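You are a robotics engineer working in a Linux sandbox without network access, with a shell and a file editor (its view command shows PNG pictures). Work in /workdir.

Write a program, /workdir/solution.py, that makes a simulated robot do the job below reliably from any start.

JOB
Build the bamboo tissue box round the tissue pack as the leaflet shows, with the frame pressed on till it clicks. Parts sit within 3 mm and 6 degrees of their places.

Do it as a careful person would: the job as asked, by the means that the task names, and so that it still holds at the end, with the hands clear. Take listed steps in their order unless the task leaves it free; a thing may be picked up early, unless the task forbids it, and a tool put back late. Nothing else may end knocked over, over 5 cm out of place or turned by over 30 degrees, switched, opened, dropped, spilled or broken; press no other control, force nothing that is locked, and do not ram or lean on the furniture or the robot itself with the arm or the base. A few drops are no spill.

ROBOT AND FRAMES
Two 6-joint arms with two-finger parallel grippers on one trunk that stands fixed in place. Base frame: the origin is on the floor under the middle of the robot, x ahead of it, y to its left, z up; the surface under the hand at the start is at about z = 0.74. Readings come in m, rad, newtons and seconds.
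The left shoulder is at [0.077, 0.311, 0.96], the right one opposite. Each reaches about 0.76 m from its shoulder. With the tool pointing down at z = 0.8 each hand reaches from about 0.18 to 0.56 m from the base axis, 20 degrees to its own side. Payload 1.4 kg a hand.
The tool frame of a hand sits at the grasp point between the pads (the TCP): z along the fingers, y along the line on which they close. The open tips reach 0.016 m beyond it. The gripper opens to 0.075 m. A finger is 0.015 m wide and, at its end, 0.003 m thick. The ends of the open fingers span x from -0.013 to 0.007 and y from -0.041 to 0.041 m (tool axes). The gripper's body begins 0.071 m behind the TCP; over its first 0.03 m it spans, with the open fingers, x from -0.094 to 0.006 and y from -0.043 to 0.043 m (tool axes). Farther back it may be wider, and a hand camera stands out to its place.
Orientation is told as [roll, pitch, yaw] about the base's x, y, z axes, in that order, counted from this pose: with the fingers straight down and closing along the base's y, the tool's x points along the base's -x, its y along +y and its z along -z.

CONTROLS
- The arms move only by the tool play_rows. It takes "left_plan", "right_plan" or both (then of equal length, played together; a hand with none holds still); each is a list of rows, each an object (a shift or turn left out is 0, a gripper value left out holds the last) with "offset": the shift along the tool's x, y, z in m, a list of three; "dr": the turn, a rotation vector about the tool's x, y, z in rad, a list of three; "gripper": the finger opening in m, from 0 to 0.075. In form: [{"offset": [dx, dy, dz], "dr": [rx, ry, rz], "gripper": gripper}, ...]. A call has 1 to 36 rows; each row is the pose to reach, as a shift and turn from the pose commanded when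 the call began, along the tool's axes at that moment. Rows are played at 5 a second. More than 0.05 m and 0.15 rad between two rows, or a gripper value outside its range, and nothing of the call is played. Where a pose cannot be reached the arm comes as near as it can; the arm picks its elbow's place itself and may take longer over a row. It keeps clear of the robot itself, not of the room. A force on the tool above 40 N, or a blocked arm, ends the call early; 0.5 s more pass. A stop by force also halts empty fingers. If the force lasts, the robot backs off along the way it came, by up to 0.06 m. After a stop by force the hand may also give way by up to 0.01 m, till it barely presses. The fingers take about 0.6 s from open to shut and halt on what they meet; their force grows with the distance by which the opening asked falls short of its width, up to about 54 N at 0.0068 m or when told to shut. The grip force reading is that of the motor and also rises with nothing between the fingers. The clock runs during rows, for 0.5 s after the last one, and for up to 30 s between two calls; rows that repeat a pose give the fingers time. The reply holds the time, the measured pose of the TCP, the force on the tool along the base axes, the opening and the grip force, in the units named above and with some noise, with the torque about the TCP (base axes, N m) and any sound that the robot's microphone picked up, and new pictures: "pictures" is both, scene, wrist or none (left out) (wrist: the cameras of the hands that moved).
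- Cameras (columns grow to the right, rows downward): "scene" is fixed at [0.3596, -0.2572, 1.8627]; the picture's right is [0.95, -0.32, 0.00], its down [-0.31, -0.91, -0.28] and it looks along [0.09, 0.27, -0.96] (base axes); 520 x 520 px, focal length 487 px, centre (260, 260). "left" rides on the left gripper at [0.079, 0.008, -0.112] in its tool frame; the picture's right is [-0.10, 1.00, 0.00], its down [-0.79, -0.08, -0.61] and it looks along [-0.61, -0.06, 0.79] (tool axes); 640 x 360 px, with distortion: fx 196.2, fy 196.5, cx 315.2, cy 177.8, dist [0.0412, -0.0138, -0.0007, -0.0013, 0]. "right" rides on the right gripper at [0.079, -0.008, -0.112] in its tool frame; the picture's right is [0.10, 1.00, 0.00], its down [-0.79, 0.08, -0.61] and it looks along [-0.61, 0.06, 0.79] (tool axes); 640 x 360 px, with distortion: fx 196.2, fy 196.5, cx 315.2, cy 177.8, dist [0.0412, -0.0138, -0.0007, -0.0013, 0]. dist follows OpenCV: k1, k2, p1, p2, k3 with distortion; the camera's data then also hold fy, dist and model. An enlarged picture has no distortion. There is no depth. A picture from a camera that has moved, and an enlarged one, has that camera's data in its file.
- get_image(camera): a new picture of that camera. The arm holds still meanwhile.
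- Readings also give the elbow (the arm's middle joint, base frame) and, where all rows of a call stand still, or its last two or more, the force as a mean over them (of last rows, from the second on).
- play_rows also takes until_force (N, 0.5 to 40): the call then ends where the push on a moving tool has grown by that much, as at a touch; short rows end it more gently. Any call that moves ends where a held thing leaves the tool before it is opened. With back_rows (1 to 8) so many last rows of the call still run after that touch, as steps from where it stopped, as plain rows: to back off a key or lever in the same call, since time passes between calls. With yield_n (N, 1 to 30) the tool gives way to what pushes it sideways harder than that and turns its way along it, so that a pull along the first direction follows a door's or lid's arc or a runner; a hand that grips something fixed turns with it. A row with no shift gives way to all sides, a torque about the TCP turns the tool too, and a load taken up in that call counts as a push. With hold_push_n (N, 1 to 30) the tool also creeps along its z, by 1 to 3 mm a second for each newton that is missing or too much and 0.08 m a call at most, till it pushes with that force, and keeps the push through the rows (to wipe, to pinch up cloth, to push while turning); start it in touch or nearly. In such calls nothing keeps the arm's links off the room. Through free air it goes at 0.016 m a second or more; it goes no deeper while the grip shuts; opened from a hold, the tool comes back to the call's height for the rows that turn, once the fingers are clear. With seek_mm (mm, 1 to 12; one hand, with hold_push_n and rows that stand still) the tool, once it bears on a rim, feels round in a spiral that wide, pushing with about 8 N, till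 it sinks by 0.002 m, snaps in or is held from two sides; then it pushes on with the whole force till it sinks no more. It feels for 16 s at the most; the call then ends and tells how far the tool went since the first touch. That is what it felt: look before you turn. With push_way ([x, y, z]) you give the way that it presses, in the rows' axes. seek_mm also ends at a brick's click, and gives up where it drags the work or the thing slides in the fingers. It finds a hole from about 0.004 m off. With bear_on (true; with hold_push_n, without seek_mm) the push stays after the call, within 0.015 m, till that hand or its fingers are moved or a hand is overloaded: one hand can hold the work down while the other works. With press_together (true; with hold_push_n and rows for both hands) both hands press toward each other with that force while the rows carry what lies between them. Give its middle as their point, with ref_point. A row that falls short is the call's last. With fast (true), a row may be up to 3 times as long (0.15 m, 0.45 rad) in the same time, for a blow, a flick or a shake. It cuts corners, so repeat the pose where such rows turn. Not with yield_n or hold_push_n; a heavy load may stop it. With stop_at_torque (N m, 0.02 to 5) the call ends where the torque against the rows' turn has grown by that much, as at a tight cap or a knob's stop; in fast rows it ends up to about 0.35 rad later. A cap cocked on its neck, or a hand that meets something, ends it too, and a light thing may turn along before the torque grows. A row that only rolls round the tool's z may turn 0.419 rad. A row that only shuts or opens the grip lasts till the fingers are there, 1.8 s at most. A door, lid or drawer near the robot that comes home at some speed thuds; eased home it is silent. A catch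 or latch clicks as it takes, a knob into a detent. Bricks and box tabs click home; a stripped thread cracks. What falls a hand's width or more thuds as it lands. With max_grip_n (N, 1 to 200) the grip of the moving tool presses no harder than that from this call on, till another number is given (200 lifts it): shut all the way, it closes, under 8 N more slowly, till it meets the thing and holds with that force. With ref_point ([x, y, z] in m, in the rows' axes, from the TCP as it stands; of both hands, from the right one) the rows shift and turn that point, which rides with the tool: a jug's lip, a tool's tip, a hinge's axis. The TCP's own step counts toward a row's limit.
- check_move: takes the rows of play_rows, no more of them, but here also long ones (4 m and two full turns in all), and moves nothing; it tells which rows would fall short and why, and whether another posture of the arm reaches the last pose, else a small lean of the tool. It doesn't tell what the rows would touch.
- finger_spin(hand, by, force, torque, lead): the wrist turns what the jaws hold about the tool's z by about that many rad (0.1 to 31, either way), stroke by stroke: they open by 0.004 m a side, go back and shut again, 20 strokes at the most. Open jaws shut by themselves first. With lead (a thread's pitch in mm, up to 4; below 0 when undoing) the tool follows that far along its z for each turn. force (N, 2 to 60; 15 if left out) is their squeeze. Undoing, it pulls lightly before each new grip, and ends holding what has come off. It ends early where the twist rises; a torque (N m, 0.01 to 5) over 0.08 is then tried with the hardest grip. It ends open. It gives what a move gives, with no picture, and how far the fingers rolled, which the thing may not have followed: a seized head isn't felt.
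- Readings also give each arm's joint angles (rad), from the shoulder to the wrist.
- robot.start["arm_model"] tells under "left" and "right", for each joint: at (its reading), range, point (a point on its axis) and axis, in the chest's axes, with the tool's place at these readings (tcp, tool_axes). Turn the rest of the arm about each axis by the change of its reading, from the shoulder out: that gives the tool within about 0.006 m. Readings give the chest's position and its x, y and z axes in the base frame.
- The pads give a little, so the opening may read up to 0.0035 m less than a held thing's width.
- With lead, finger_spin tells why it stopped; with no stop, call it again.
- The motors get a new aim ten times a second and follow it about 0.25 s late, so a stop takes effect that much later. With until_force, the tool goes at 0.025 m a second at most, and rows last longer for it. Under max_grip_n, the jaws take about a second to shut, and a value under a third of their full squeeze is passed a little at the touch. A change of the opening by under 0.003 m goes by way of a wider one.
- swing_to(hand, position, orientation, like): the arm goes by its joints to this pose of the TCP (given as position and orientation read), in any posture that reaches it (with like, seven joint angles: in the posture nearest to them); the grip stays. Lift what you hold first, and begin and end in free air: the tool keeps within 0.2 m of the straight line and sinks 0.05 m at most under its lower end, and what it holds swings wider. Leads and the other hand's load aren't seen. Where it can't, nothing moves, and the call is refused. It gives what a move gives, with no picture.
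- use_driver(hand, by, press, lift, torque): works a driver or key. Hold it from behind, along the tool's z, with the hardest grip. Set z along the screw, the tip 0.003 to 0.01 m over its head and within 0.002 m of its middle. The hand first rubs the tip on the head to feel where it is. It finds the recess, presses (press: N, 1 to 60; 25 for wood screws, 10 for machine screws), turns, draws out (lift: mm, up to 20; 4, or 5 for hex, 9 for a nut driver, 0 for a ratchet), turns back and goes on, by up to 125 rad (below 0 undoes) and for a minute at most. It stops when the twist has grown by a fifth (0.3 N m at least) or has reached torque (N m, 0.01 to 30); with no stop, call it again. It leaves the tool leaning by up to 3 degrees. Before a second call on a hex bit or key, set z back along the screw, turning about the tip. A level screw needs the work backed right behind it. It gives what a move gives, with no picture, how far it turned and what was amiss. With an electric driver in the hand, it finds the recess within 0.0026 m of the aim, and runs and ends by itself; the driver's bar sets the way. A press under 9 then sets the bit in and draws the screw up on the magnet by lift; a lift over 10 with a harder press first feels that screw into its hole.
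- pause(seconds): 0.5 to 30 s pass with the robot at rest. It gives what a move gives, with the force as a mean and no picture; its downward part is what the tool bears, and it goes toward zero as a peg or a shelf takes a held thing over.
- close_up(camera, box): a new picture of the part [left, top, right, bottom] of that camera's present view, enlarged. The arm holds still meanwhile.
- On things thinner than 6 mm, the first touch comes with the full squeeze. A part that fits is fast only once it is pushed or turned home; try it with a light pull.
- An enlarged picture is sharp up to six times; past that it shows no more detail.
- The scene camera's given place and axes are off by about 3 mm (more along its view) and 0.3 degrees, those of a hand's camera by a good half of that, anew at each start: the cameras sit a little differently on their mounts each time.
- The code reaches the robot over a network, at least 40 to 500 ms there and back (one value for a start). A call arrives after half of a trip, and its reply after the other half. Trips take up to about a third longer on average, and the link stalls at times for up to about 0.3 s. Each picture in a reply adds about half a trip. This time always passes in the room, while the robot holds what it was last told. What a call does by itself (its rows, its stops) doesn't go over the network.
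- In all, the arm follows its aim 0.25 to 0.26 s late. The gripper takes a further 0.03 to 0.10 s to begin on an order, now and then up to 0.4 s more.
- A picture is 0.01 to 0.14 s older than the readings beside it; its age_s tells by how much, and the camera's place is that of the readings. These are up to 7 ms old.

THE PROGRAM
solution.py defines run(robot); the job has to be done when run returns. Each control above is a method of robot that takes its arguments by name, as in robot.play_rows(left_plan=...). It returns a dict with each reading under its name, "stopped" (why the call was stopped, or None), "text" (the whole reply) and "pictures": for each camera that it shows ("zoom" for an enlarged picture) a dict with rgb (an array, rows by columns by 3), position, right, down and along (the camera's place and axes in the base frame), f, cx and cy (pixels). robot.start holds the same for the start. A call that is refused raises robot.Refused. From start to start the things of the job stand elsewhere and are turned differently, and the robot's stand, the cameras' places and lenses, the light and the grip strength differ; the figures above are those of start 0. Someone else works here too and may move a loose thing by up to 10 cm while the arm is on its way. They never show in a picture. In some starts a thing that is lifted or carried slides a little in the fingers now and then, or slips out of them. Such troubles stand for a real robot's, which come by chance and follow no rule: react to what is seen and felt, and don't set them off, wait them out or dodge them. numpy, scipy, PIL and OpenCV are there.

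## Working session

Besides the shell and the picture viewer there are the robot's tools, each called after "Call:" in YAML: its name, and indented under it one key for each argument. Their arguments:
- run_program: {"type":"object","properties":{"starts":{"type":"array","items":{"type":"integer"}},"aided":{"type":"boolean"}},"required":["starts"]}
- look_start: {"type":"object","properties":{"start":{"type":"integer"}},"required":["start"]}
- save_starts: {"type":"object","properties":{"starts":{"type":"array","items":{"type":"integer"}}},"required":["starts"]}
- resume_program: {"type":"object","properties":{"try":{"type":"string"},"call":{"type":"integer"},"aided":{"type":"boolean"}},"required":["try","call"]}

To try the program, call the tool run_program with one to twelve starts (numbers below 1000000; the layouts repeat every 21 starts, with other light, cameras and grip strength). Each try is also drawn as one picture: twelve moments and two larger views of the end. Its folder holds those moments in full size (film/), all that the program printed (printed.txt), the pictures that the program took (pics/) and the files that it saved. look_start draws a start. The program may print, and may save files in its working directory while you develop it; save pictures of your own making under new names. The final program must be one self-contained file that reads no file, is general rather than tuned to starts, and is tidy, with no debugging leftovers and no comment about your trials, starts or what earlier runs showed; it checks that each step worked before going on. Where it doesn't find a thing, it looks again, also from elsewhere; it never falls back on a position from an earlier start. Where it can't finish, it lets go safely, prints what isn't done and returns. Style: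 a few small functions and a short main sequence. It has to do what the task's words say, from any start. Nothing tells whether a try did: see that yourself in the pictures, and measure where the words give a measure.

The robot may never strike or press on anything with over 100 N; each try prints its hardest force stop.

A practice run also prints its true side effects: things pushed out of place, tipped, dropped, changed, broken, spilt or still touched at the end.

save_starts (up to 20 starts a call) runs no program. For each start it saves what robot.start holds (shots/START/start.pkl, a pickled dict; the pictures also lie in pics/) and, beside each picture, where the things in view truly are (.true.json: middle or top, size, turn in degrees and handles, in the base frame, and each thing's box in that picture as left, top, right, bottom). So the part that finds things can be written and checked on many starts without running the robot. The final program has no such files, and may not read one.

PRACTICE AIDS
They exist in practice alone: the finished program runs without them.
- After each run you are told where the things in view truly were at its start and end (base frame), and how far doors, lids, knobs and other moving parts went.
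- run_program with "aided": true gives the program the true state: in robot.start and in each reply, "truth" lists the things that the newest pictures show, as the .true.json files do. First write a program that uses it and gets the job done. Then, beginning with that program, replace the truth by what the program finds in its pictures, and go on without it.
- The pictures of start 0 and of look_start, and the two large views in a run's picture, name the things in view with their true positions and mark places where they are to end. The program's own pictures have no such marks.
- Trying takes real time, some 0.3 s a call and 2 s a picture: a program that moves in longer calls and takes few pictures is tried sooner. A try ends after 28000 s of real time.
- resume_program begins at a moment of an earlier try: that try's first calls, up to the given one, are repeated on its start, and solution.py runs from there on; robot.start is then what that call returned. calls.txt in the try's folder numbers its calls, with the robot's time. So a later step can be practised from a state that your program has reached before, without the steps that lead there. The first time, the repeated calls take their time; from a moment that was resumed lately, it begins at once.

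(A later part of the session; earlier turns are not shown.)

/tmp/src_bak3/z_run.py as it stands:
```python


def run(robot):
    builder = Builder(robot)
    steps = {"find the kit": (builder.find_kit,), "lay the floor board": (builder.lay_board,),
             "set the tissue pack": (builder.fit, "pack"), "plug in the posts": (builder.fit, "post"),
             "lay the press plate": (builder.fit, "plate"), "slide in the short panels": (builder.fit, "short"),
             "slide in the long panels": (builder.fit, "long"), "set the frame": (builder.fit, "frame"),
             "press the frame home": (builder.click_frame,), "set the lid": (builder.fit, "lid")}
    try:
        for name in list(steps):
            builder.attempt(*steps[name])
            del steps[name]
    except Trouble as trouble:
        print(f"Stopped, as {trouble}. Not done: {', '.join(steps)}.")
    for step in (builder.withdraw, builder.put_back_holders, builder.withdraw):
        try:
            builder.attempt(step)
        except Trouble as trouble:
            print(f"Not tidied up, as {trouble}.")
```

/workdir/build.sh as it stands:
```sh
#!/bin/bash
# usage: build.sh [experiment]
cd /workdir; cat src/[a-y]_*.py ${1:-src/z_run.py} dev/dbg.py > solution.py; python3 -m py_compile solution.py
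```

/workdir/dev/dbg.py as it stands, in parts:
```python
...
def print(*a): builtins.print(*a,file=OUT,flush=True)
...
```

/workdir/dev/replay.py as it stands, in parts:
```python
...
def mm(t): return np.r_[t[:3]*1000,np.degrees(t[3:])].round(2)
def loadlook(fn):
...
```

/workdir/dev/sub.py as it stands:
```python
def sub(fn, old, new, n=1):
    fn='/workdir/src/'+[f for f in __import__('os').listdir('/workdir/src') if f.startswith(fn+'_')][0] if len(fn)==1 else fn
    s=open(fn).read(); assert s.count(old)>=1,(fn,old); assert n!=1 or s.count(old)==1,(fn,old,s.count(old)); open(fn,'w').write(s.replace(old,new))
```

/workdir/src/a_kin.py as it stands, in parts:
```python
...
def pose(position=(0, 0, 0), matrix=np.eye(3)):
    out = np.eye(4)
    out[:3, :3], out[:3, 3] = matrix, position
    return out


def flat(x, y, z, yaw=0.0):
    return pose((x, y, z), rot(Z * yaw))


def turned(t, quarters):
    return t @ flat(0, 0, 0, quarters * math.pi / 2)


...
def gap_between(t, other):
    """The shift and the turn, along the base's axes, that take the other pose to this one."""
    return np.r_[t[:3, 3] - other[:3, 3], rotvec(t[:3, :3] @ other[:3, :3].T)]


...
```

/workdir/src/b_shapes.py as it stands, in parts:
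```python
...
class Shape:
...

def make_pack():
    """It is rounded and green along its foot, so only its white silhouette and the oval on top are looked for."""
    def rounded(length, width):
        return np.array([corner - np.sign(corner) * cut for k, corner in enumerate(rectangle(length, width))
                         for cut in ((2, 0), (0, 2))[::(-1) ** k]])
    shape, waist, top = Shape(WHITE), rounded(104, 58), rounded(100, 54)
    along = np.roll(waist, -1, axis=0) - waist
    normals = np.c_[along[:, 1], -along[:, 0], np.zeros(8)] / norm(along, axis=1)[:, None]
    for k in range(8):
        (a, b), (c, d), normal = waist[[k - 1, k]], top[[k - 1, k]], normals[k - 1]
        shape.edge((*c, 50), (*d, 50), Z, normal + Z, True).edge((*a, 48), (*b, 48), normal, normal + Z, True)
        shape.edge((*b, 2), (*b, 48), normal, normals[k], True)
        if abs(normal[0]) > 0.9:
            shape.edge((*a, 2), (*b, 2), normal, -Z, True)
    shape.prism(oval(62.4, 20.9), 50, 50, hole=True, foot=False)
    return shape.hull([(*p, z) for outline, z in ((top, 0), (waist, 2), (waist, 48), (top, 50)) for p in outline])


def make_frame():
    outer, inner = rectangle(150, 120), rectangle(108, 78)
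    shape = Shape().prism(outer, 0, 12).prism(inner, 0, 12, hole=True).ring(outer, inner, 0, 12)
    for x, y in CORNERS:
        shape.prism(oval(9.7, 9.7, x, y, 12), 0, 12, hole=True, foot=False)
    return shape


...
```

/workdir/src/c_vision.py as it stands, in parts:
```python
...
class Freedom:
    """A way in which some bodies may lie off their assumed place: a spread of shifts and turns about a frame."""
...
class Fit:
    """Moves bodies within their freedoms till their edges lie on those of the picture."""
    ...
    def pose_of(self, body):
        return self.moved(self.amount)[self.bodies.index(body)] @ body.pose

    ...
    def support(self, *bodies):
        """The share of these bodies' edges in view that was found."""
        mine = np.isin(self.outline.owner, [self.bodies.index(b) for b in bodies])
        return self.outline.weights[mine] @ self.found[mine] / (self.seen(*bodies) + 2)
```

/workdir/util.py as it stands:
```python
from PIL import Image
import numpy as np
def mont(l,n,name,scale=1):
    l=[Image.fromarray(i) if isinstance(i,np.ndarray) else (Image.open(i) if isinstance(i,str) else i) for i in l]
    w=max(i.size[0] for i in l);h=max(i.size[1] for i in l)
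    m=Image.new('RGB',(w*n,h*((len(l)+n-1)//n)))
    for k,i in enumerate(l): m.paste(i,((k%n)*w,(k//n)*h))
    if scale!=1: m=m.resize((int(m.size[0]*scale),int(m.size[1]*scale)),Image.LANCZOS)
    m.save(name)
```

```bash
cd /workdir; cat src/h_build.py src/z_run.py dev/dbg.py; ls runs | tail -30
```

```text
# ---------------------------------------------------------------- the leaflet's steps

# For each kind of part, in the leaflet's order: its places on the board, each with the poses that fill it.
PLACES = {
    "pack": [[flat(0, 0, 0.016, k * math.pi) for k in (0, 1)]],
    "post": [[flat(x / 1000, y / 1000, 0.016, k * math.pi / 2)] for k, (x, y) in enumerate(CORNERS)],
    "plate": [[flat(0, 0, 0.066, k * math.pi) for k in (0, 1)]],
    "short": [[flat(x, 0, 0.016, k * math.pi / 2) for k in (1, 3)] for x in (-0.064, 0.064)],
    "long": [[flat(0, y, 0.016, k * math.pi) for k in (0, 1)] for y in (-0.049, 0.049)],
    "frame": [[flat(0, 0, 0.091, k * math.pi) for k in (0, 1)]],
    "lid": [[flat(0, 0, 0.097, k * math.pi) for k in (0, 1)]],
}
RAILS = ((0, 0.0495), (0, -0.0495), (0.0645, 0), (-0.0645, 0))
LOOKOUTS = ((0.4, 0.2, -0.4), (0.4, 0.36, 0.3), (0.36, 0.05, -0.8))


class Builder:
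    def __init__(self, robot):
        self.robot, self.bench, self.overhead = robot, Bench(), Overhead(robot)
        self.arms = [Arm(robot, self.bench, hand) for hand in SIDE]
        self.planner = Planner(self.bench, self.arms)
        self.homes = {}

    @property
    def board(self):
        return self.bench.all("board")[0]

    @property
    def loads(self):
        return [arm.load for arm in self.arms if arm.load]

    def use(self, arm):
        for other in self.arms:
            if other is not arm and not other.parked:
                other.park()
        return arm

    def cameras(self):
        """The cameras in the order in which they are tried, each once the arms are placed for it."""
        for place in ("back", "aside"):
            for arm in self.arms:
                arm.park(place)
            yield self.overhead
        for arm, (x, y, yaw) in itertools.product([arm for arm in self.arms if not arm.load], LOOKOUTS):
            self.calibrate(arm)
            side = SIDE[arm.hand]
            self.use(arm).travel(arm.within_reach(tool_at((x, y * side, 0.99), yaw * side, 0.75)))
            yield arm

    def find_fallen(self, body):
        """Looks for a fallen part where it is thought to be, in the seats that it may have dropped into, then anywhere."""
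        others, quarters = self.bench.without(body), range(4 if body.kind == "post" else 1)
        seats = [turned(at, k) for at in self.open_places(body.kind) for k in quarters]
        guesses = ([body.pose], seats, self.planner.spots(body) if body.kind in HOLDERS else [])
        return any(find_at(self.overhead, body, poses, others) for poses in guesses if poses) or find_anywhere(self.overhead, body, others)

    def take_stock(self):
        fallen = [body for body in self.bench.bodies if body.fallen]
        missing = [kind for kind in LOOSE if not any(body.base or body in self.loads + fallen for body in self.bench.all(kind))]
        for camera in self.cameras():
            missing = self.bench.survey(camera, missing)
            if camera is self.overhead:
                fallen = [body for body in fallen if not self.find_fallen(body)]
                missing += [body.kind for body in fallen if body.kind in LOOSE]
                fallen = [body for body in fallen if body.kind not in LOOSE]
            print("SURVEY missing", missing, [body.kind for body in fallen])  # DEBUG
            if not missing and not (fallen and camera is self.overhead):
                return
        unknown = [kind for kind in missing if not self.bench.all(kind)]
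        if unknown:
            raise Trouble("not found: " + ", ".join(unknown))

    def calibrate(self, arm):
        if len(arm.shots) < 3:
            self.use(arm).calibrate()

    def find_kit(self):
        if not self.bench.bodies:
            self.take_stock()
        for arm in self.arms:
            self.calibrate(arm)

    def put_aside(self, move):
        body = self.use(move.arm).load
        if body.kind in HOLDERS and upright(move.place):
            seat(move.arm, move.place, self.bench.all(HOLDERS[body.kind])[0])
        else:
            set_down(move.arm, move.place)

    def take(self, body, move):
        if self.use(move.arm).load is not body:
            pick(body, move)

    def draw_near(self, body):
        """Drags a part that is out of reach, or tows its holder."""
        if body.kind in HOLDERS and not body.base:
            raise Trouble(f"the fallen {body.kind} cannot be grasped")
        move = self.planner.tow(body.base, self.planner.nearer(body)) if body.base else self.planner.pull(body)
        if move is None:
            raise Trouble(f"the {body.kind} is out of reach")
        self.use(move.arm)
        if body.base:
            print("TOW", move.arm.hand, mm(gap_between(move.place, body.base.pose)))  # DEBUG
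            self.homes.setdefault(body.base, body.base.pose)
            tow(body.base, move)
        else:
            print("PULL", move.arm.hand, move.stroke * 1000, round(math.acos(min(1, -move.tool[2, 2])), 2))  # DEBUG
            drag(body, move)

    def rake(self, arm, body):
        """Draws a part nearer with the post that an arm holds, if that arm can."""
        pull = self.planner.pull(body, arm)
        print("RAKE", body.kind, pull and (pull.stroke * 1000, round(math.acos(min(1, -pull.tool[2, 2])), 2)))  # DEBUG
        if pull:
            drag(body, pull)

    def stand_up(self, body):
        move = self.planner.stand_up(body) if body.kind == "post" else None
        if move is None:
            raise Trouble(f"the {body.kind} has fallen over and cannot be set up")
        print("STANDUP", move.arm.hand, round(float(move.cost), 2), upright(move.place), round(float((body.pose @ move.grasp.tool)[2, 2]), 2))  # DEBUG
        self.take(body, move)
        self.put_aside(move)

    def fetch(self, body, places):
        """Gets a part into a hand, held so that it can go to one of the places."""
        for _ in range(12):
            if body not in self.loads and not upright(body.pose):
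                self.stand_up(body)
                continue
            takes = self.planner.holds(body)
            move = self.planner.carry(body, places(), takes)
            if move and body in self.loads:
                return move
            staged = None if move and move.cost < EASY else self.planner.stage(body, places(), 0.5 * move.cost if move else 2 * EASY, takes)
            print("PLAN", body.kind, *[m and (m.arm.hand, round(float(m.cost), 2), m.grasp.tool[:3, 3] * 1000, round(math.acos(min(1, -m.grasp.tool[2, 2])), 2)) for m in (move, staged)])  # DEBUG
            if staged or move:
                self.take(body, staged or move)
                if staged:
                    self.put_aside(staged)
            elif takes and takes[0].cost < EASY:
                break
            else:
                self.draw_near(body)
        raise Trouble(f"no grasp brings the {body.kind} to its place")

    def clear_site(self):
        self.planner.choose_site()
        for body in self.bench.all("pack", "plate", "frame", "lid"):
            if body in self.loads or body.fallen and body.pose[2, 3] > TABLE + 0.005 or self.planner.on_site(body):
                places = [self.planner.site @ at for at in PLACES[body.kind][0]]
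                move = self.planner.stage(body, places, EASY, self.planner.holds(body))
                if move is None:
                    raise Trouble(f"no spot is free for the {body.kind}")
                print("CLEAR", body.kind, move.place[:2, 3])  # DEBUG
                self.take(body, move)
                self.put_aside(move)

    def lay_board(self):
        if self.board not in self.loads:
            self.clear_site()
        self.put_aside(self.fetch(self.board, lambda: [turned(self.planner.site, k) for k in (0, 2)]))

    def open_places(self, kind):
        filled = [inv(self.board.pose) @ body.pose for body in self.bench.all(kind) if body.base is self.board]
        return [self.board.pose @ at for place in PLACES.get(kind, ()) for at in place
                if all(norm(at[:3, 3] - other[:3, 3]) > 0.02 for other in filled)]

    def ease(self, body):
        move = self.planner.carry(body, self.open_places(body.kind), self.planner.holds(body))
        return -math.inf if body in self.loads or not body.base else move.cost if move else math.inf

    def fell_home(self, body):
        """Whether a fallen part has dropped into one of its places, as seen from near."""
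        at = min(self.open_places(body.kind), key=lambda at: norm(gap_between(body.pose, at) / SETTLED))
        takes, place = self.planner.holds(body), inv(self.board.pose) @ at
        if takes and norm(gap_between(body.pose, at) / SETTLED) < 8:
            hover(self.use(takes[0].arm), body, takes[0].grasp.tool, takes[0].grasp.gap)
            print("HOME?", body.kind, mm(gap_between(body.pose, self.board.pose @ place)))  # DEBUG
            if in_place(body, self.board.pose @ place):
                body.pose, body.base, body.fallen = self.board.pose @ place, self.board, False
        return body.base is self.board

    def fit(self, kind):
        """Fits one more part of a kind, the easiest one."""
        print("=====", kind)  # DEBUG
        body = min((body for body in self.bench.all(kind) if body.base is not self.board), key=self.ease)
        if body.fallen and self.fell_home(body):
            return
        move = self.fetch(body, lambda: self.open_places(kind))
        for part in self.bench.all("plate", "frame", "lid") if kind == "post" else ():
            if self.planner.remote(part):
                self.rake(self.use(move.arm), part)
        move.arm.heard = ""
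        seat(self.use(move.arm), move.place, self.board)

    def click_frame(self):
        """Presses on the frame's rails in turn unless it has been heard to click."""
        frame = self.bench.all("frame")[0]
        place = min(PLACES["frame"][0], key=lambda at: norm(gap_between(self.board.pose @ at, frame.pose)))
        for x, y in RAILS + ((None, None),):
            if any(sound in arm.heard for arm in self.arms for sound in ("snap", "click")):
                break
            if x is None:
                print("The frame has been pressed all round, but no click was heard.")
                break
            holds = [on_tips(np.array([x, y, 0.012]), tool_at((0, 0, 0), k * math.pi / 2)) for k in range(4)]
            arm, hold = max(itertools.product(self.arms, holds), key=lambda pair: pair[0].room(frame.pose @ pair[1]))
            print("PRESS", x, y)  # DEBUG
            press(self.use(arm), frame, hold)
        frame.pose = self.board.pose @ place

    def put_back_holders(self):
        for holder, home in self.homes.items():
            shift = home[:3, 3] - holder.pose[:3, 3]
            if norm(shift) > 0.02:
                move = self.planner.tow(holder, (shift * share for share in (1, 0.9, 0.8, 0.7, 0.6)))
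                if move is None:
                    raise Trouble(f"the {holder.kind} cannot be pushed back")
                print("TOW back", move.arm.hand, mm(gap_between(move.place, holder.pose)))  # DEBUG
                self.use(move.arm)
                tow(holder, move)

    def attempt(self, step):
        """Does a step; after trouble it takes stock and tries again."""
        troubles = []
        while len(troubles) < 7 and not any(troubles.count(trouble) > 3 for trouble in troubles):
            try:
                if troubles:
                    self.take_stock()
                return step()
            except (Trouble, self.robot.Refused) as trouble:
                print("TROUBLE", trouble)  # DEBUG
                troubles.append(str(trouble))
        raise Trouble(troubles[-1])

    def withdraw(self):
        """Puts down what is still in a hand and takes both hands clear."""
        for body in self.loads:
            takes = self.planner.holds(body)
            move = next(filter(None, (self.planner.carry(body, [spot], takes) for spot in self.planner.spots(body))), None)
            if move:
                self.put_aside(move)
            else:
                let_go(takes[0].arm)
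        self.use(None)


def run(robot):
    builder = Builder(robot)
    steps = [("find the kit", builder.find_kit), ("lay the floor board", builder.lay_board)]
    steps += [(f"fit the {kind}" if len(places) == 1 else f"fit {kind} {k + 1} of {len(places)}", functools.partial(builder.fit, kind))
              for kind, places in PLACES.items() for k in range(len(places))]
    steps.insert(-1, ("press the frame home", builder.click_frame))
    try:
        while steps:
            builder.attempt(steps[0][1])
            del steps[0]
    except Trouble as trouble:
        print(f"Stopped, as {trouble}. Not done: {', '.join(name for name, _ in steps)}.")
    for step in (builder.withdraw, builder.put_back_holders, builder.withdraw):
        try:
            builder.attempt(step)
        except Trouble as trouble:
            print(f"Not tidied up, as {trouble}.")

import pickle, time, builtins, traceback
from PIL import Image
np.set_printoptions(precision=2,suppress=True,linewidth=200)
OUT=open('out.txt','w'); NLOOK=[0]; DUMP=True; T0=time.time()
def print(*a): builtins.print(*a,file=OUT,flush=True)
def drawfit(fit,s=1.5):
    im=cv2.resize(fit.view.rgb,None,fx=s,fy=s,interpolation=cv2.INTER_CUBIC)
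    if len(fit.rest)==0: return im
    for p in fit.pixels(fit.amount*0): cv2.circle(im,tuple(((p+.5)*s-.5).round().astype(int)),0,(255,255,0),-1)
    for p,f in zip(fit.pixels(fit.amount),fit.found):
        cv2.circle(im,tuple((((p+.5)*s-.5)*16).round().astype(int)),14,(0,0,255) if f>.5 else (255,0,0),-1,cv2.LINE_AA,4)
    return im
def mm(t): return np.r_[t[:3]*1000,np.degrees(t[3:])].round(1)
def record(arm,fit,focus):
    NLOOK[0]+=1; Image.fromarray(drawfit(fit)).save(f'look{NLOOK[0]:03d}.jpg',quality=88)
    if DUMP: pickle.dump(dict(rgb=fit.view.rgb,f=fit.view.f,centre=fit.view.centre,camera=fit.view.camera,bodies=[(b.kind,fit.pose_of(b),b is arm.load,b.base.kind if b.base else None) for b in fit.bodies],gap=arm.gap,tool=arm.tool,hand=arm.hand),open(f'look{NLOOK[0]:03d}.pkl','wb'))
    T=arm.tool; back=inv(fit.motions()[0])
    s=f'  look{NLOOK[0]:03d} {arm.hand[0]} tool {mm(gap_between(back@T,T))}'
    for b in focus: s+=f' | {b.kind} {fit.support(b):.2f}/{fit.seen(b):.0f} {mm(gap_between((np.eye(4) if b is arm.load else back)@fit.pose_of(b),b.pose))}'
    if arm.load and getattr(arm.robot,'truth',None):
        c=[t for t in arm.robot.truth if KIND.get(t['name'])==arm.load.kind]
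        if c:
            pts=np.vstack(arm.load.shape.corners); mid=(pts.min(0)*(arm.load.kind=='post')+pts.max(0))/2*Z
            t=min(c,key=lambda t:norm(np.array(t['centre'])-arm.load.pose[:3,3]-mid))
            s+=f" || inhand true {(apply(inv(back@T),np.array(t['centre']))*1000).round(1)} est {(apply(inv(T)@fit.pose_of(arm.load),mid)*1000).round(1)} tilt {t['tilt']}"
    print(s)
KIND={'floor board':'board','grooved post':'post','short panel':'short','long panel':'long','tissue pack':'pack','press plate':'plate','slotted lid':'lid','box frame':'frame','post stand':'stand','panel rack':'rack'}
class Rec:
    def __init__(s, robot): s.r=robot; s.start=robot.start; s.Refused=robot.Refused; s.n=0; s.truth=None
    def __getattr__(s, name):
        def f(**k):
            s.n+=1; r=getattr(s.r,name)(**k)
            if 'truth' in r: s.truth=r['truth']
            if name=='get_image': Image.fromarray(r['pictures']['scene']['rgb']).save(f'scene{s.n}.png') if 'scene' in r['pictures'] else 0; pickle.dump(r['pictures'],open(f'scene{s.n}.pkl','wb'))
            if name=='get_image' and s.truth and s.n>30: print('TRUTH',' '.join(f"{KIND[t['name']]}{np.array(t['centre'])*1000//1}y{t['yaw']}t{t['tilt']}".replace('.','') for t in s.truth if t['name'] in KIND))
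            if name=='pause' and 'heard' in r['text']: print(r['text'])
            if name in('play_rows','swing_to'):
                h=k.get('hand') or ('left' if 'left_plan' in k else 'right')
                ex=[l for l in r['text'].split('\n') if not l.startswith(('left_','right_','time','chest','left joints','right joints'))]
                print(f"    #{s.n} t{r['time']} {name[:5]} {h[0]} n{len(k.get(h+'_plan',[]))}",{a:b for a,b in k.items() if a not in('left_plan','right_plan','hand','position','orientation')} or '',r[h+'_position'],'F',r[h+'_force'],'gap',r[h+'_finger_gap'],r[h+'_gripper_force'],ex or '')
            return r
        return f
_run=run
def run(robot):
    try: _run(Rec(robot))
    except BaseException: print(traceback.format_exc()); builtins.print(traceback.format_exc()[-600:])
    print('real',round(time.time()-T0),'cpu',round(time.process_time()))
024_start39
024_start40
024_start45
024_start48
024_start51
024_start54
025_start25
025_start26
025_start30
025_start31
025_start32
025_start33
025_start34
025_start35
025_start39
025_start40
025_start45
025_start48
026_start100
026_start101
026_start102
026_start103
026_start104
026_start105
026_start106
026_start107
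026_start108
026_start109
026_start110
026_start111
```

```bash
cd /workdir; cat dev/t_pack.py; cat dev/lib.py; cat dev/replay.py; cat dev/sub.py; cat dev/rec.sh; ls runs/026_start100 | head -20; ls runs/026_start100 | wc -l; ls /tmp | head
```

```text
exec(open('dev/replay.py').read())
# support of each kind in saved looks, at the fitted poses
R={}
for run_ in sorted(glob.glob(sys.argv[1])):
    log=open(run_+'/out.txt').read()
    for l in log.split('\n'):
        if not l.startswith('  look') or '| pack' not in l: continue
        d,v,B,held,G=loadlook(f'{run_}/{l[2:9]}.pkl'); p=[b for b in B if b.kind=='pack'][0]
        fit=Fit(v,B+G,[Freedom([p],p.pose,np.array([.0005]*3+[.003]*3))])
        old=float(l.split('| pack ')[1][:4]); far=[]
        for sh in((.03,0),(0,.03),(-.02,-.02)):
            q=Body('pack',p.pose@flat(*sh,0)); far.append(Fit(v,[q if b is p else b for b in B]+G,[Freedom([q],q.pose,np.array([.002]*2+[0,0,0,.02]))]).support(q))
        R[run_[5:]+l[6:9]+('H' if p in held else '')]=(old,fit.support(p),max(far))
for H in(0,1):
    K=[k for k in R if k.endswith('H')==H]; A=np.array([R[k] for k in K])
    print('held' if H else 'free',len(K),'old',np.percentile(A[:,0],(0,5,25,50)),'new',np.percentile(A[:,1],(0,5,25,50)),'wrong',np.percentile(A[:,2],(50,90,100)))
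    print([(K[i],*A[i].round(2).tolist()) for i in A[:,1].argsort()[:6]])
import sys,json,pickle,glob,time,os
sys.path[:0]=['/workdir']
from util import *
for _f in sorted(glob.glob('/workdir/src/[a-y]_*.py')): exec(compile(open(_f).read(),_f,'exec'))
np.set_printoptions(precision=3,suppress=True,linewidth=170)
def loadpic(p):
    c=json.load(open(p.replace('.png','.json'))); c={k:(np.array(v) if isinstance(v,list) else v) for k,v in c.items()}
    c['rgb']=np.array(Image.open(p).convert('RGB'))
    if 'dist' in c:
        K=np.array([[c['f'],0,c['cx']-.5],[0,c['fy'],c['cy']-.5],[0,0,1]]);K2=K.copy();K2[1,1]=c['f']
        c['rgb']=cv2.undistort(c['rgb'],K,c['dist'],None,K2)
    return c
def draw(fit,s=2,prior=False):
    im=cv2.resize(fit.view.rgb,None,fx=s,fy=s,interpolation=cv2.INTER_CUBIC)
    if len(fit.rest)==0: return im
    if prior:
        for p in fit.pixels(fit.amount*0): cv2.circle(im,tuple(((p+.5)*s-.5).round().astype(int)),1,(255,255,0),-1)
    for p,f in zip(fit.pixels(fit.amount),fit.found):
        cv2.circle(im,tuple((((p+.5)*s-.5)*16).round().astype(int)),14,(0,0,255) if f>.5 else (255,0,0),-1,cv2.LINE_AA,4)
    return im
KIND={'floor board':'board','grooved post':'post','short panel':'short','long panel':'long','tissue pack':'pack','press plate':'plate','slotted lid':'lid','box frame':'frame','post stand':'stand','panel rack':'rack'}
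def truebodies(th,postyaw=0):
    o=[]
    for t in th:
        if t['name'] not in KIND: continue
        k=KIND[t['name']]; z=t['foot_top_z'][0]+(.01 if k=='post' else 0)
        o.append(Body(k,flat(*t['centre'][:2],z,math.radians(t['yaw']+(postyaw if k=='post' else 0)))))
    return o
def truth(i): return json.load(open(f'/workdir/shots/{i}/pics/000_scene.true.json'))['things']
exec(open('dev/lib.py').read())
def mm(t): return np.r_[t[:3]*1000,np.degrees(t[3:])].round(2)
def loadlook(fn):
    d=pickle.load(open(fn,'rb'))
    v=View(dict(rgb=d['rgb'],f=d['f'],cx=d['centre'][0]+.5,cy=d['centre'][1]+.5),d['camera'])
    B=[Body(k,p,shape=SHAPES.get(k,SHAPES['post'])) for k,p,h,b in d['bodies'] if k not in('finger','palm')]
    meta=[x for x in d['bodies'] if x[0] not in('finger','palm')]
    for b,m in zip(B,meta):
        b.base=next((x for x in B if x.kind==m[3]),None)
    held=[b for b,m in zip(B,meta) if m[2]]
    return d,v,B,held,gripper(d['tool'],d['gap'])
def sub(fn, old, new, n=1):
    fn='/workdir/src/'+[f for f in __import__('os').listdir('/workdir/src') if f.startswith(fn+'_')][0] if len(fn)==1 else fn
    s=open(fn).read(); assert s.count(old)>=1,(fn,old); assert n!=1 or s.count(old)==1,(fn,old,s.count(old)); open(fn,'w').write(s.replace(old,new))
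#!/bin/bash
# recovery log of a run dir: from DROP on
python3 - $1/out.txt <<'PY'
import sys,re
out='';prev=''
for l in open(sys.argv[1]):
    l=re.sub(r' +',' ',l.strip())
    if l.startswith('====='): l='\n'+l[6:]+':'
    elif l.startswith('find_at'): v=eval(l[l.index('['):]); l=f'at{max(v)}'
    elif l.startswith('#'):
        m=re.search(r"heard: [a-z ]*",l); l=m[0] if m else ('STOP' if 'stopped in' in l else '')
    elif l.startswith('look'): prev=l[:7]; l=''
    elif l.startswith('SEATED'): l='S'+('' if 'True' in l else 'x')+l[l.index('['):]
    elif l.startswith('TROUBLE'): l=f'«{prev[4:]} {l[12:]}»'
    elif not re.match('DROP|anywhere|HOME|STANDUP|Stopped|PULL|TOW|Trace|PRESS|SHIFTED|CLEAR|RAKE|Not tid|.*Error',l): l=''
    if l: out+=l+' '
print(out)
PY
calls.txt
film.png
look001.jpg
look001.pkl
look002.jpg
look002.pkl
look003.jpg
look003.pkl
look004.jpg
look004.pkl
look005.jpg
look005.pkl
look006.jpg
look006.pkl
look007.jpg
look007.pkl
look008.jpg
look008.pkl
look009.jpg
look009.pkl
219
a.jpg
a.png
a.txt
b.txt
bash_jobs.1000
bash_tool_11c3bd88-f6e7-4ddb-8aff-8bbf1fc601d6
c1.txt
c2.txt
dp.jpg
dp.png
```

```bash
cd /workdir; sed -n '/===== pack/,/===== post/p' runs/026_start100/out.txt | cut -c1-260
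```

```text
===== pack
PLAN pack ('left', 0.0, array([ 0. ,  0. , 37.6]), 0.0) None
    #71 t175.9 play_ l n4  [0.3057, -0.0157, 0.8969] F [-2.2, 2.2, -0.6] gap 0.075 0.1 
    #72 t178.8 play_ l n10  [0.4171, 0.1769, 0.8987] F [-0.1, 0.9, 0.3] gap 0.0713 0.1 
    #73 t179.8 swing l n0  [0.417, 0.1766, 0.8999] F [-1.1, 0.7, 0.2] gap 0.0713 0.1 
  look016 l tool [ 0.5  0.2  1.3 -0.   0.  -0.1] | pack 0.98/95 [-0.6  0.4 -0.   0.  -0.  -0.2]
    #76 t184.6 play_ l n8  [0.4162, 0.1755, 0.8079] F [-0.2, -0.2, 0.6] gap 0.0713 0.0 
  look017 l tool [ 1.2  0.1 -0.5  0.3  0.   0. ] | pack 0.97/123 [-0.3  0.2 -0.   0.   0.   0.1]
    #79 t187.8 play_ l n2  [0.4146, 0.1759, 0.8021] F [-2.3, 1.7, 1.0] gap 0.0713 0.1 
    #80 t189.9 play_ l n6 {'until_force': 12} [0.4156, 0.1756, 0.7791] F [-0.3, 0.0, 1.1] gap 0.0713 0.1 
   at [ 0.  -0.1  1.  -0.1  0.1 -0.1] pack 0
    #81 t191.9 play_ l n1 {'max_grip_n': 20} [0.4154, 0.1757, 0.7781] F [-0.3, 0.5, -0.4] gap 0.0578 16.2 
    #82 t193.1 play_ l n2  [0.4148, 0.1758, 0.7841] F [0.0, 0.5, -1.6] gap 0.0578 16.2 
   wide pack 0.92 0.92 0.3 [ 0.5  0.1 -0.4 -0.1  0.1 -0.2]
  look018 l tool [0. 0. 0. 0. 0. 0.] | pack 0.92/86 [ 0.   0.5  0.3  0.2 -0.1  0.2]
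    #85 t202.6 play_ l n33  [0.3016, -0.0171, 0.8295] F [0.4, 1.2, -0.8] gap 0.0578 16.6 
   wide pack 0.95 0.96 1.4 [ 0.6 -0.1 -0.7 -0.1  0.2 -0.1]
  look019 l tool [-0.  -0.4 -0.4 -0.3 -0.1  0. ] | board 0.98/137 [ 0.4  0.2  0.  -0.  -0.   0.1] | pack 0.95/74 [-0.3 -0.4  0.3 -0.1  0.2  0. ]
    #88 t207.0 play_ l n5  [0.3015, -0.0169, 0.8104] F [0.1, -0.6, 0.1] gap 0.0578 15.8 
   wide pack 0.97 0.97 0.3 [ 0.5  0.  -0.2 -0.1  0.1 -0.1]
  look020 l tool [-0.2 -0.3 -0.7 -0.4  0.  -0.1] | board 0.99/138 [ 0.2 -0.   0.   0.   0.  -0.1] | pack 0.97/76 [-0.3 -0.3  0.1 -0.   0.1  0.1]
    #91 t210.6 play_ l n1  [0.3019, -0.0168, 0.8086] F [-1.6, 1.3, 0.5] gap 0.0578 15.8 
   tried [-0.2  0.5  0. ] grip [ 0.2  0.  -0.  -0.1 -0.2 -0.1]
    #92 t212.0 play_ l n3  [0.3022, -0.0177, 0.7999] F [-0.3, 1.3, 0.5] gap 0.0578 15.9 
   down -1 top 0.2 off [0. 0. 0.] [-0.5 -0.2  0.   0.1  0.2  0. ] [-0.3  1.3  0.5]
    #93 t213.0 play_ l n1 {'until_force': 15} [0.3023, -0.0176, 0.7987] F [0.6, -0.2, 0.5] gap 0.0578 16.4 
   down -2 top -1.0 off [0. 0. 0.] [-0.3 -0.2 -1.2  0.1  0.2  0. ] [ 0.6 -0.2  0.5]
    #94 t214.2 play_ l n1  [0.3025, -0.0177, 0.7987] F [0.3, 0.7, 0.5] gap 0.0704 0.1 
    #95 t215.7 play_ l n4  [0.3023, -0.0173, 0.8278] F [0.5, -0.5, -1.6] gap 0.0704 0.1 
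  look021 l tool [-0.7  0.8  0.   0.1 -0.4 -0. ] | board 0.98/139 [-0.4 -0.1 -0.   0.   0.  -0.1] | pack 0.94/116 [-0.  -0.1 -1.2  0.2 -0.6 -0.2]
SEATED pack True [ 0.3 -0.3 -1.2 -0.3 -0.6 -0.1]
===== post
```

```bash
cd /workdir; ls runs/026_start100 | grep -v '^look'; ls -lt /tmp/*.py /tmp/*.txt | head; ls -lt dev | head -8; cat runs/026_start100/printed.txt | head
```

```text
calls.txt
film.png
out.txt
printed.txt
scene5.pkl
scene5.png
solution.py
-rw-r--r-- 1 agent agent 1363 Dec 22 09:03 /tmp/t.py
-rw-r--r-- 1 agent agent 3359 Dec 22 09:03 /tmp/o1.txt
-rw-r--r-- 1 agent agent 2364 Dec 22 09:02 /tmp/o2.txt
-rw-r--r-- 1 agent agent  259 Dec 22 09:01 /tmp/ed.py
-rw-r--r-- 1 agent agent 1923 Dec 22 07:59 /tmp/c2.txt
-rw-r--r-- 1 agent agent 1941 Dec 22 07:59 /tmp/c1.txt
-rw-r--r-- 1 agent agent  703 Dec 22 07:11 /tmp/m1.txt
-rw-r--r-- 1 agent agent  505 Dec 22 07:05 /tmp/m2.txt
-rw-r--r-- 1 agent agent 3416 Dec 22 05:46 /tmp/exp.py
-rw-r--r-- 1 agent agent  777 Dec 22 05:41 /tmp/a.txt
total 796
-rw-r--r-- 1 agent agent    995 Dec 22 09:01 margins.py
-rw-r--r-- 1 agent agent    842 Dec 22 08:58 t_slid.py
-rw-r--r-- 1 agent agent    588 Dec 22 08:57 v_cls.py
-rw-r--r-- 1 agent agent   1122 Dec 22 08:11 t_pack.py
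-rw-r--r-- 1 agent agent   3151 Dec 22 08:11 t_fallen.py
-rw-r--r-- 1 agent agent   1243 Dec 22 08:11 t_col.py
-rw-r--r-- 1 agent agent   1347 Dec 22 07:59 tries.py
```

View /workdir/runs/026_start100/look021.jpg

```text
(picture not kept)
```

```bash
cd /workdir; cat /tmp/t.py; cp /tmp/t.py dev/t_bias.py; export OMP_NUM_THREADS=1 OPENBLAS_NUM_THREADS=1; python3 dev/t_bias.py
```

```text
import re,numpy as np,pickle
np.set_printoptions(precision=1,suppress=True)
T={100:((-.4,-1.1),(-.4,-1.1)),101:((.7,-1.2),(.7,-1.2)),102:((1.6,1.7),(-.4,-1.3)),103:((.1,.9),(.1,.9)),105:((.1,0),(.1,-1)),106:((-1.4,-1.2),(-.4,.8)),107:((-1.1,1),(0,2)),108:((.6,-1),(-.4,-1)),109:((-1,-.2),(-1,-.2)),110:((.1,-1),(.1,-1)),111:((1.6,.7),(.6,-.3))}
for n,k in enumerate(('pack','plate')):
  R=[]
  for s,ab in T.items():
    L=open(f'runs/026_start{s}/out.txt').read().split('\n')
    i=[i for i,l in enumerate(L) if l.startswith('SEATED '+k)][-1]
    e=np.array([float(x) for x in L[i].split('[')[1][:-1].split()])[:2]
    dn=[l for l in L[:i] if l.startswith('   down')][-1]; d=np.array([float(x) for x in dn.split('[')[2].split(']')[0].split()])[:2]
    D=pickle.load(open(f'runs/026_start{s}/{L[i-1][2:9]}.pkl','rb')); P=[p for kk,p,_,_ in D['bodies'] if kk==k][0]; Bd=[p for kk,p,_,_ in D['bodies'] if kk=='board'][0]
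    t=P[:2,:2].T@ab[n]; sg=np.sign((np.linalg.inv(P)@D['camera'])[0,3]); bs=np.sign(P[:2,0]@Bd[:2,0])
    R.append((-sg*t[0],-sg*bs*e[0],-sg*d[0])); print(k,s,'away from camera: true, seen, felt',np.array(R[-1]),'tilt',round(float(np.arccos(min(1,-D['tool'][2,2]))),2))
  R=np.array(R); print('true-seen',(R[:,0]-R[:,1]).mean().round(2),(R[:,0]-R[:,1]).std().round(2),'true-felt',(R[:,0]-R[:,2]).mean().round(2),(R[:,0]-R[:,2]).std().round(2))
pack 100 away from camera: true, seen, felt [-1.1  0.3 -0.3] tilt 0.01
pack 101 away from camera: true, seen, felt [-0.3  0.8  0.4] tilt 0.21
pack 102 away from camera: true, seen, felt [-2.3 -1.2 -0.5] tilt 0.71
pack 103 away from camera: true, seen, felt [-0.7  0.7  0.2] tilt 0.2
pack 105 away from camera: true, seen, felt [0.1 1.1 0.5] tilt 0.0
pack 106 away from camera: true, seen, felt [-1.8 -0.4 -0.4] tilt 0.4
pack 107 away from camera: true, seen, felt [-0.1 -0.   0.6] tilt 0.01
pack 108 away from camera: true, seen, felt [-0.3  1.3  0.4] tilt 0.01
pack 109 away from camera: true, seen, felt [-0.8 -0.1  0.1] tilt 0.01
pack 110 away from camera: true, seen, felt [-0.6  0.6 -0.3] tilt 0.01
pack 111 away from camera: true, seen, felt [-1.6 -0.2 -0.3] tilt 0.2
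true-seen -1.14 0.41 true-felt -0.92 0.43
plate 100 away from camera: true, seen, felt [-1.1  0.1 -0.5] tilt 0.01
plate 101 away from camera: true, seen, felt [0.4 1.1 0.3] tilt 0.7
plate 102 away from camera: true, seen, felt [1.2 1.2 0.5] tilt 0.8
plate 103 away from camera: true, seen, felt [-0.7 -0.3  0.2] tilt 0.01
plate 105 away from camera: true, seen, felt [ 0.6  0.5 -0.5] tilt 0.55
plate 106 away from camera: true, seen, felt [ 0.3  1.3 -0.1] tilt 0.01
plate 107 away from camera: true, seen, felt [-1.4 -1.   0.5] tilt 0.2
plate 108 away from camera: true, seen, felt [-1.   0.2 -0.3] tilt 0.4
plate 109 away from camera: true, seen, felt [-0.8  0.2 -0.2] tilt 0.01
plate 110 away from camera: true, seen, felt [-0.6  0.5  0.5] tilt 0.2
plate 111 away from camera: true, seen, felt [ 0.2  1.3 -0.5] tilt 0.4
true-seen -0.73 0.46 true-felt -0.26 0.89
```

```bash
cd /workdir; export OMP_NUM_THREADS=1 OPENBLAS_NUM_THREADS=1; cat > dev/t_pack2.py <<'E'
exec(open('dev/replay.py').read())
T={100:(-.4,-1.1),101:(.7,-1.2),102:(1.6,1.7),103:(.1,.9),105:(.1,0),106:(-1.4,-1.2),107:(-1.1,1),108:(.6,-1),109:(-1,-.2),110:(.1,-1),111:(1.6,.7)}
src=open('src/b_shapes.py').read(); src=src[src.index('def make_pack'):src.index('def make_frame')]
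looks=[]
for s in T:
    L=open(f'runs/026_start{s}/out.txt').read().split('\n')
    i=[i for i,l in enumerate(L) if l.startswith('SEATED pack')][-1]
    looks.append((s,loadlook(f'runs/026_start{s}/{L[i-1][2:9]}.pkl')))
def test(name,*subs,spread=(0.002,0.002,0.002,0.02,0.02,0.04)):
    t=src
    for a,b in subs: assert a in t,a; t=t.replace(a,b)
    exec(t,globals()); sh=make_pack(); R=[]
    for s,(d,v,B,held,G) in looks:
        p=[b for b in B if b.kind=='pack'][0]; bd=[b for b in B if b.kind=='board'][0]; p.shape=sh
        k=0 if p.pose[:3,0]@bd.pose[:3,0]>0 else 2
        p.pose=turned(bd.pose@flat(0,0,.016),k)
        fit=Fit(v,B+G,[Freedom(B,bd.pose,np.array([.001]*3+[.005]*3)),Freedom([p],p.pose,spread)])
        rel=inv(turned(fit.pose_of(bd)@flat(0,0,.016),k))@fit.pose_of(p); e=mm(gap_between(rel,np.eye(4)))
        sg=np.sign((inv(p.pose)@d['camera'])[0,3]); t_=p.pose[:2,:2].T@T[s]
        R.append((-sg*(e[0]-t_[0]),e[1]-t_[1],e[2],sg*e[4],fit.support(p),fit.score))
    R=np.array(R); print(f'{name:22s} seen-true away,y,z,pitch,sup,score',R.mean(0).round(2),R.std(0).round(2)[:4])
test('now')
test('z fixed',spread=(.002,.002,0,0,0,.04))
test('w57.4',('(104, 58)','(104, 57.4)'),('(100, 54)','(100, 53.4)'))
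test('l105',('(104, 58)','(105, 58)'),('(100, 54)','(101, 54)'))
test('l103',('(104, 58)','(103, 58)'),('(100, 54)','(99, 54)'))
test('top99,53',('(100, 54)','(99, 53)'),('48)','47.5)'))
test('top98,52',('(100, 54)','(98, 52)'),('48)','47)'))
test('foot3',('(*a, 2), (*b, 2)','(*a, 3), (*b, 3)'))
test('foot3 top98',('(*a, 2), (*b, 2)','(*a, 3), (*b, 3)'),('(100, 54)','(98, 52)'),('48)','47)'))
test('all3',('(*a, 2), (*b, 2)','(*a, 3), (*b, 3)'),('(100, 54)','(98, 52)'),('48)','47)'),('((2, 0), (0, 2))','((3, 0), (0, 3))'))
test('oval50.4',('50, 50, hole','50.4, 50.4, hole'))
E
python3 dev/t_pack2.py
```

```text
now                    seen-true away,y,z,pitch,sup,score [  1.11   0.29  -1.1    0.45   0.95 295.54] [0.39 0.53 0.2  0.17]
z fixed                seen-true away,y,z,pitch,sup,score [  0.71   0.38   0.     0.     0.95 291.28] [0.37 0.55 0.   0.  ]
w57.4                  seen-true away,y,z,pitch,sup,score [  0.66   0.3   -0.37   0.11   0.95 294.09] [0.36 0.54 0.19 0.35]
l105                   seen-true away,y,z,pitch,sup,score [  1.5    0.09  -1.53   0.03   0.95 294.99] [0.39 0.56 0.39 0.28]
l103                   seen-true away,y,z,pitch,sup,score [  0.62   0.37  -0.56   0.45   0.95 293.5 ] [0.39 0.54 0.12 0.15]
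top99,53               seen-true away,y,z,pitch,sup,score [  1.03   0.29  -0.62   0.48   0.95 294.38] [0.38 0.53 0.14 0.17]
top98,52               seen-true away,y,z,pitch,sup,score [  0.91   0.3   -0.09   0.46   0.95 293.99] [0.38 0.53 0.11 0.23]
foot3                  seen-true away,y,z,pitch,sup,score [  0.95   0.3   -1.05   0.38   0.95 294.57] [0.37 0.54 0.17 0.15]
foot3 top98            seen-true away,y,z,pitch,sup,score [  0.77   0.32  -0.05   0.43   0.95 293.02] [0.35 0.53 0.13 0.2 ]
all3                   seen-true away,y,z,pitch,sup,score [  0.52   0.42   0.23   0.62   0.94 289.21] [0.37 0.53 0.1  0.3 ]
oval50.4               seen-true away,y,z,pitch,sup,score [  1.13   0.29  -1.09   0.53   0.95 295.48] [0.4  0.53 0.21 0.16]
```

```bash
cd /workdir; export OMP_NUM_THREADS=1 OPENBLAS_NUM_THREADS=1; sed -i "/^test(/d" dev/t_pack2.py; cat >> dev/t_pack2.py <<'E'
for L,W,c in ((103,57.4,2),(103,57.6,2),(102.6,57.8,2),(103,58,2.5),(102.5,58,2),(102,58,2),(103,57.8,2.5)):
    test(f'{L} {W} {c}',('(104, 58)',f'({L}, {W})'),('(100, 54)',f'({L-2*c}, {W-2*c})'),('48)',f'{50-c})'),('(*a, 2), (*b, 2)',f'(*a, {c}), (*b, {c})'))
E
python3 dev/t_pack2.py
```

```text
103 57.4 2             seen-true away,y,z,pitch,sup,score [  0.25   0.33   0.08   0.29   0.95 293.49] [0.37 0.57 0.12 0.14]
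103 57.6 2             seen-true away,y,z,pitch,sup,score [  0.36   0.35  -0.12   0.35   0.95 293.02] [0.36 0.55 0.08 0.15]
102.6 57.8 2           seen-true away,y,z,pitch,sup,score [  0.29   0.39  -0.14   0.4    0.95 291.94] [0.37 0.55 0.14 0.15]
103 58 2.5             seen-true away,y,z,pitch,sup,score [  0.49   0.36  -0.05   0.47   0.94 291.47] [0.36 0.55 0.16 0.17]
102.5 58 2             seen-true away,y,z,pitch,sup,score [  0.38   0.42  -0.35   0.46   0.94 292.81] [0.38 0.54 0.17 0.18]
102 58 2               seen-true away,y,z,pitch,sup,score [  0.08   0.38  -0.59   0.28   0.9  286.49] [0.46 0.57 0.59 0.46]
103 57.8 2.5           seen-true away,y,z,pitch,sup,score [  0.31   0.37   0.17   0.42   0.95 291.08] [0.36 0.55 0.16 0.13]
```

```bash
cd /workdir; export OMP_NUM_THREADS=1 OPENBLAS_NUM_THREADS=1; cp -r src /workdir/dev/src_bak8; python3 - <<'E'
exec(open('dev/sub.py').read())
sub('b','rounded(104, 58), rounded(100, 54)','rounded(103, 57.4), rounded(99, 53.4)')
E
./build.sh; (timeout 550 python3 dev/mock.py 0 6 > /tmp/m1.txt 2>&1 &  timeout 550 python3 dev/mock.py 6 12 > /tmp/m2.txt 2>&1; wait); cat /tmp/m1.txt /tmp/m2.txt | cut -c1-200; cat dev/mock.py | head -70
```

```text
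## 0 robot 762s cpu 34s: pack-- | PULL left [-99.   0.   0.] 1.02 | pack (L1.03, 0.8) (L0.9, 0.95) | RAKE lid- | RAKE lid- | RAKE lid- | RAKE lid- | lid-- | PULL right [-47.    -81.406   0.   ] 0.92 |
## 6 robot 694s cpu 6s: pack- (R1.24, 0.95) | lid (R0.5, 0.7)-
## 6 robot 694s cpu 6s: pack- (R1.24, 0.95) | lid (R0.5, 0.7)-
## 12 robot 751s cpu 7s: long-- | TOW right [-60.   0.   0.   0.   0.   0.] | lid (R0.95, 0.8) (R1.14, 0.8) | TOW back right [60. -0.  0.  0.  0.  0.]
# kinematic dry run of the whole sequence (no vision, no physics)
__name__='x'
exec(open('dev/t_plan.py').read())
exec(compile(open('src/z_run.py').read(),'z_run','exec'))
import builtins,traceback
def mm(t): return np.r_[t[:3]*1000,np.degrees(t[3:])].round(0)
LOG=[]
def print(*a):
    s=' '.join(str(x) for x in a)
    if not s.startswith((' ','SEATED','SURVEY','=====')): LOG.append(s)
class Mock:
    class Refused(Exception): pass
    def __init__(s,i):
        s.start=pickle.load(open(f'shots/{i}/start.pkl','rb')); s.T={h:read_pose(s.start,h) for h in SIDE}; s.g={h:.075 for h in SIDE}; s.t=0; s.width=0; s.lowest=9
    def reply(s):
        r={'stopped':None,'text':'heard: snap'}
        for h in SIDE:
            r[h+'_position']=s.T[h][:3,3]; r[h+'_orientation']=Rotation.from_matrix(s.T[h][:3,:3]@DOWN).as_euler('xyz'); r[h+'_finger_gap']=s.g[h]; r[h+'_force']=[0,0,0]
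        return r
    def play_rows(s,left_plan=None,right_plan=None,**k):
        h='left' if left_plan else 'right'; rows=left_plan or right_plan; s.t+=.2*len(rows)+.7
        prev=np.eye(4)
        for r in rows:
            T=pose(r['offset'],rot(r['dr'])); g=gap_between(T,prev); assert norm(g[:3])<=.05 and norm(g[3:])<=.15,g; prev=T
            if 'gripper' in r: s.g[h]=r['gripper'] or (s.width if 'max_grip_n' in k else 0)
        s.T[h]=s.T[h]@T
        return s.reply()
    def swing_to(s,hand,position,orientation): s.T[hand]=pose(position,Rotation.from_euler('xyz',orientation).as_matrix()@DOWN); return s.reply()
    def pause(s,seconds): return s.reply()
def look(self,*f,**k): self.shots.append(0); self.robot.t+=2; return True
Arm.look=look; Arm.find_fingers=lambda s:True
def check_grooves(a,p): pass
_grip=grip
def grip(arm,body,grasp): arm.robot.width=grasp.width-.001; _grip(arm,body,grasp)
def survey(self,camera,kinds):
    if not self.bodies:
        self.bodies=setup(LAYOUT)[0].bodies
        if SEED:
            rng=np.random.default_rng(SEED*100+LAYOUT)
            for k in LOOSE:
                b=self.all(k)[0]; r=Relief(self.without(*self.group(b)))
                for _ in range(20):
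                    a=rng.uniform(0,6.3); at=shifted(b.pose,rng.uniform(.03,.1)*np.array([math.cos(a),math.sin(a),0]))@flat(0,0,0,rng.normal()*.2)
                    if free_spot(k,at,r) and at[0,3]<.77: break
                else: continue
                if rng.random()<.35: LOG.append(f'moved {k} {b.pose[:2,3]} -> {at[:2,3]}'); self.shift(b,at)
    return []
Bench.survey=survey
SEED=int(os.environ.get('SEED',0))
PITCH={0:(-2.6,-.9),1:(1.7,.4),2:(0,.4),3:(-2.7,-3.1),4:(-1.7,-2.3),5:(-1.7,-3.9),6:(-1.1,.5),7:(-5.9,-2.4),8:(-.6,.2),9:(-1.4,1.3),11:(-1.6,1.3),12:(2.4,2),13:(-1,-1.2),14:(-2.3,3),15:(-4.4,-1.5),16:(3.7,-1.1),17:(2.4,-.3),18:(2.7,1.4),19:(2.1,-3.3)}
_init=Arm.__init__
def init(self,robot,bench,hand):
    _init(self,robot,bench,hand); e=np.zeros(18); p=PITCH.get(LAYOUT,(-3,-3))[hand=='right']
    if os.environ.get('PITCH'): p=float(os.environ['PITCH'])
    e[3]=math.radians(p); e[6]=.23*e[3]; self.set_errors(e)
Arm.__init__=init
for LAYOUT in map(int,sys.argv[1:]):
    LOG.clear(); t=time.time(); m=Mock(LAYOUT)
    try: run(m)
    except Exception: LOG.append(traceback.format_exc())
    out=[]
    for l in LOG:
        l=re.sub(r"array\(\[[^\]]*\]\), ",'',l) if (re:=__import__('re')) else l
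        l=l.replace("PLAN ","").replace(" None","-").replace("'left', ","L").replace("'right', ","R")
        if re.match(r'\w+ \([LR]0\.[0-4]\d?, [\d.]+\)-$',l): continue
        out.append(l)
    builtins.print(f'## {LAYOUT} robot {m.t:.0f}s cpu {time.time()-t:.0f}s:',' | '.join(out),flush=True)
```

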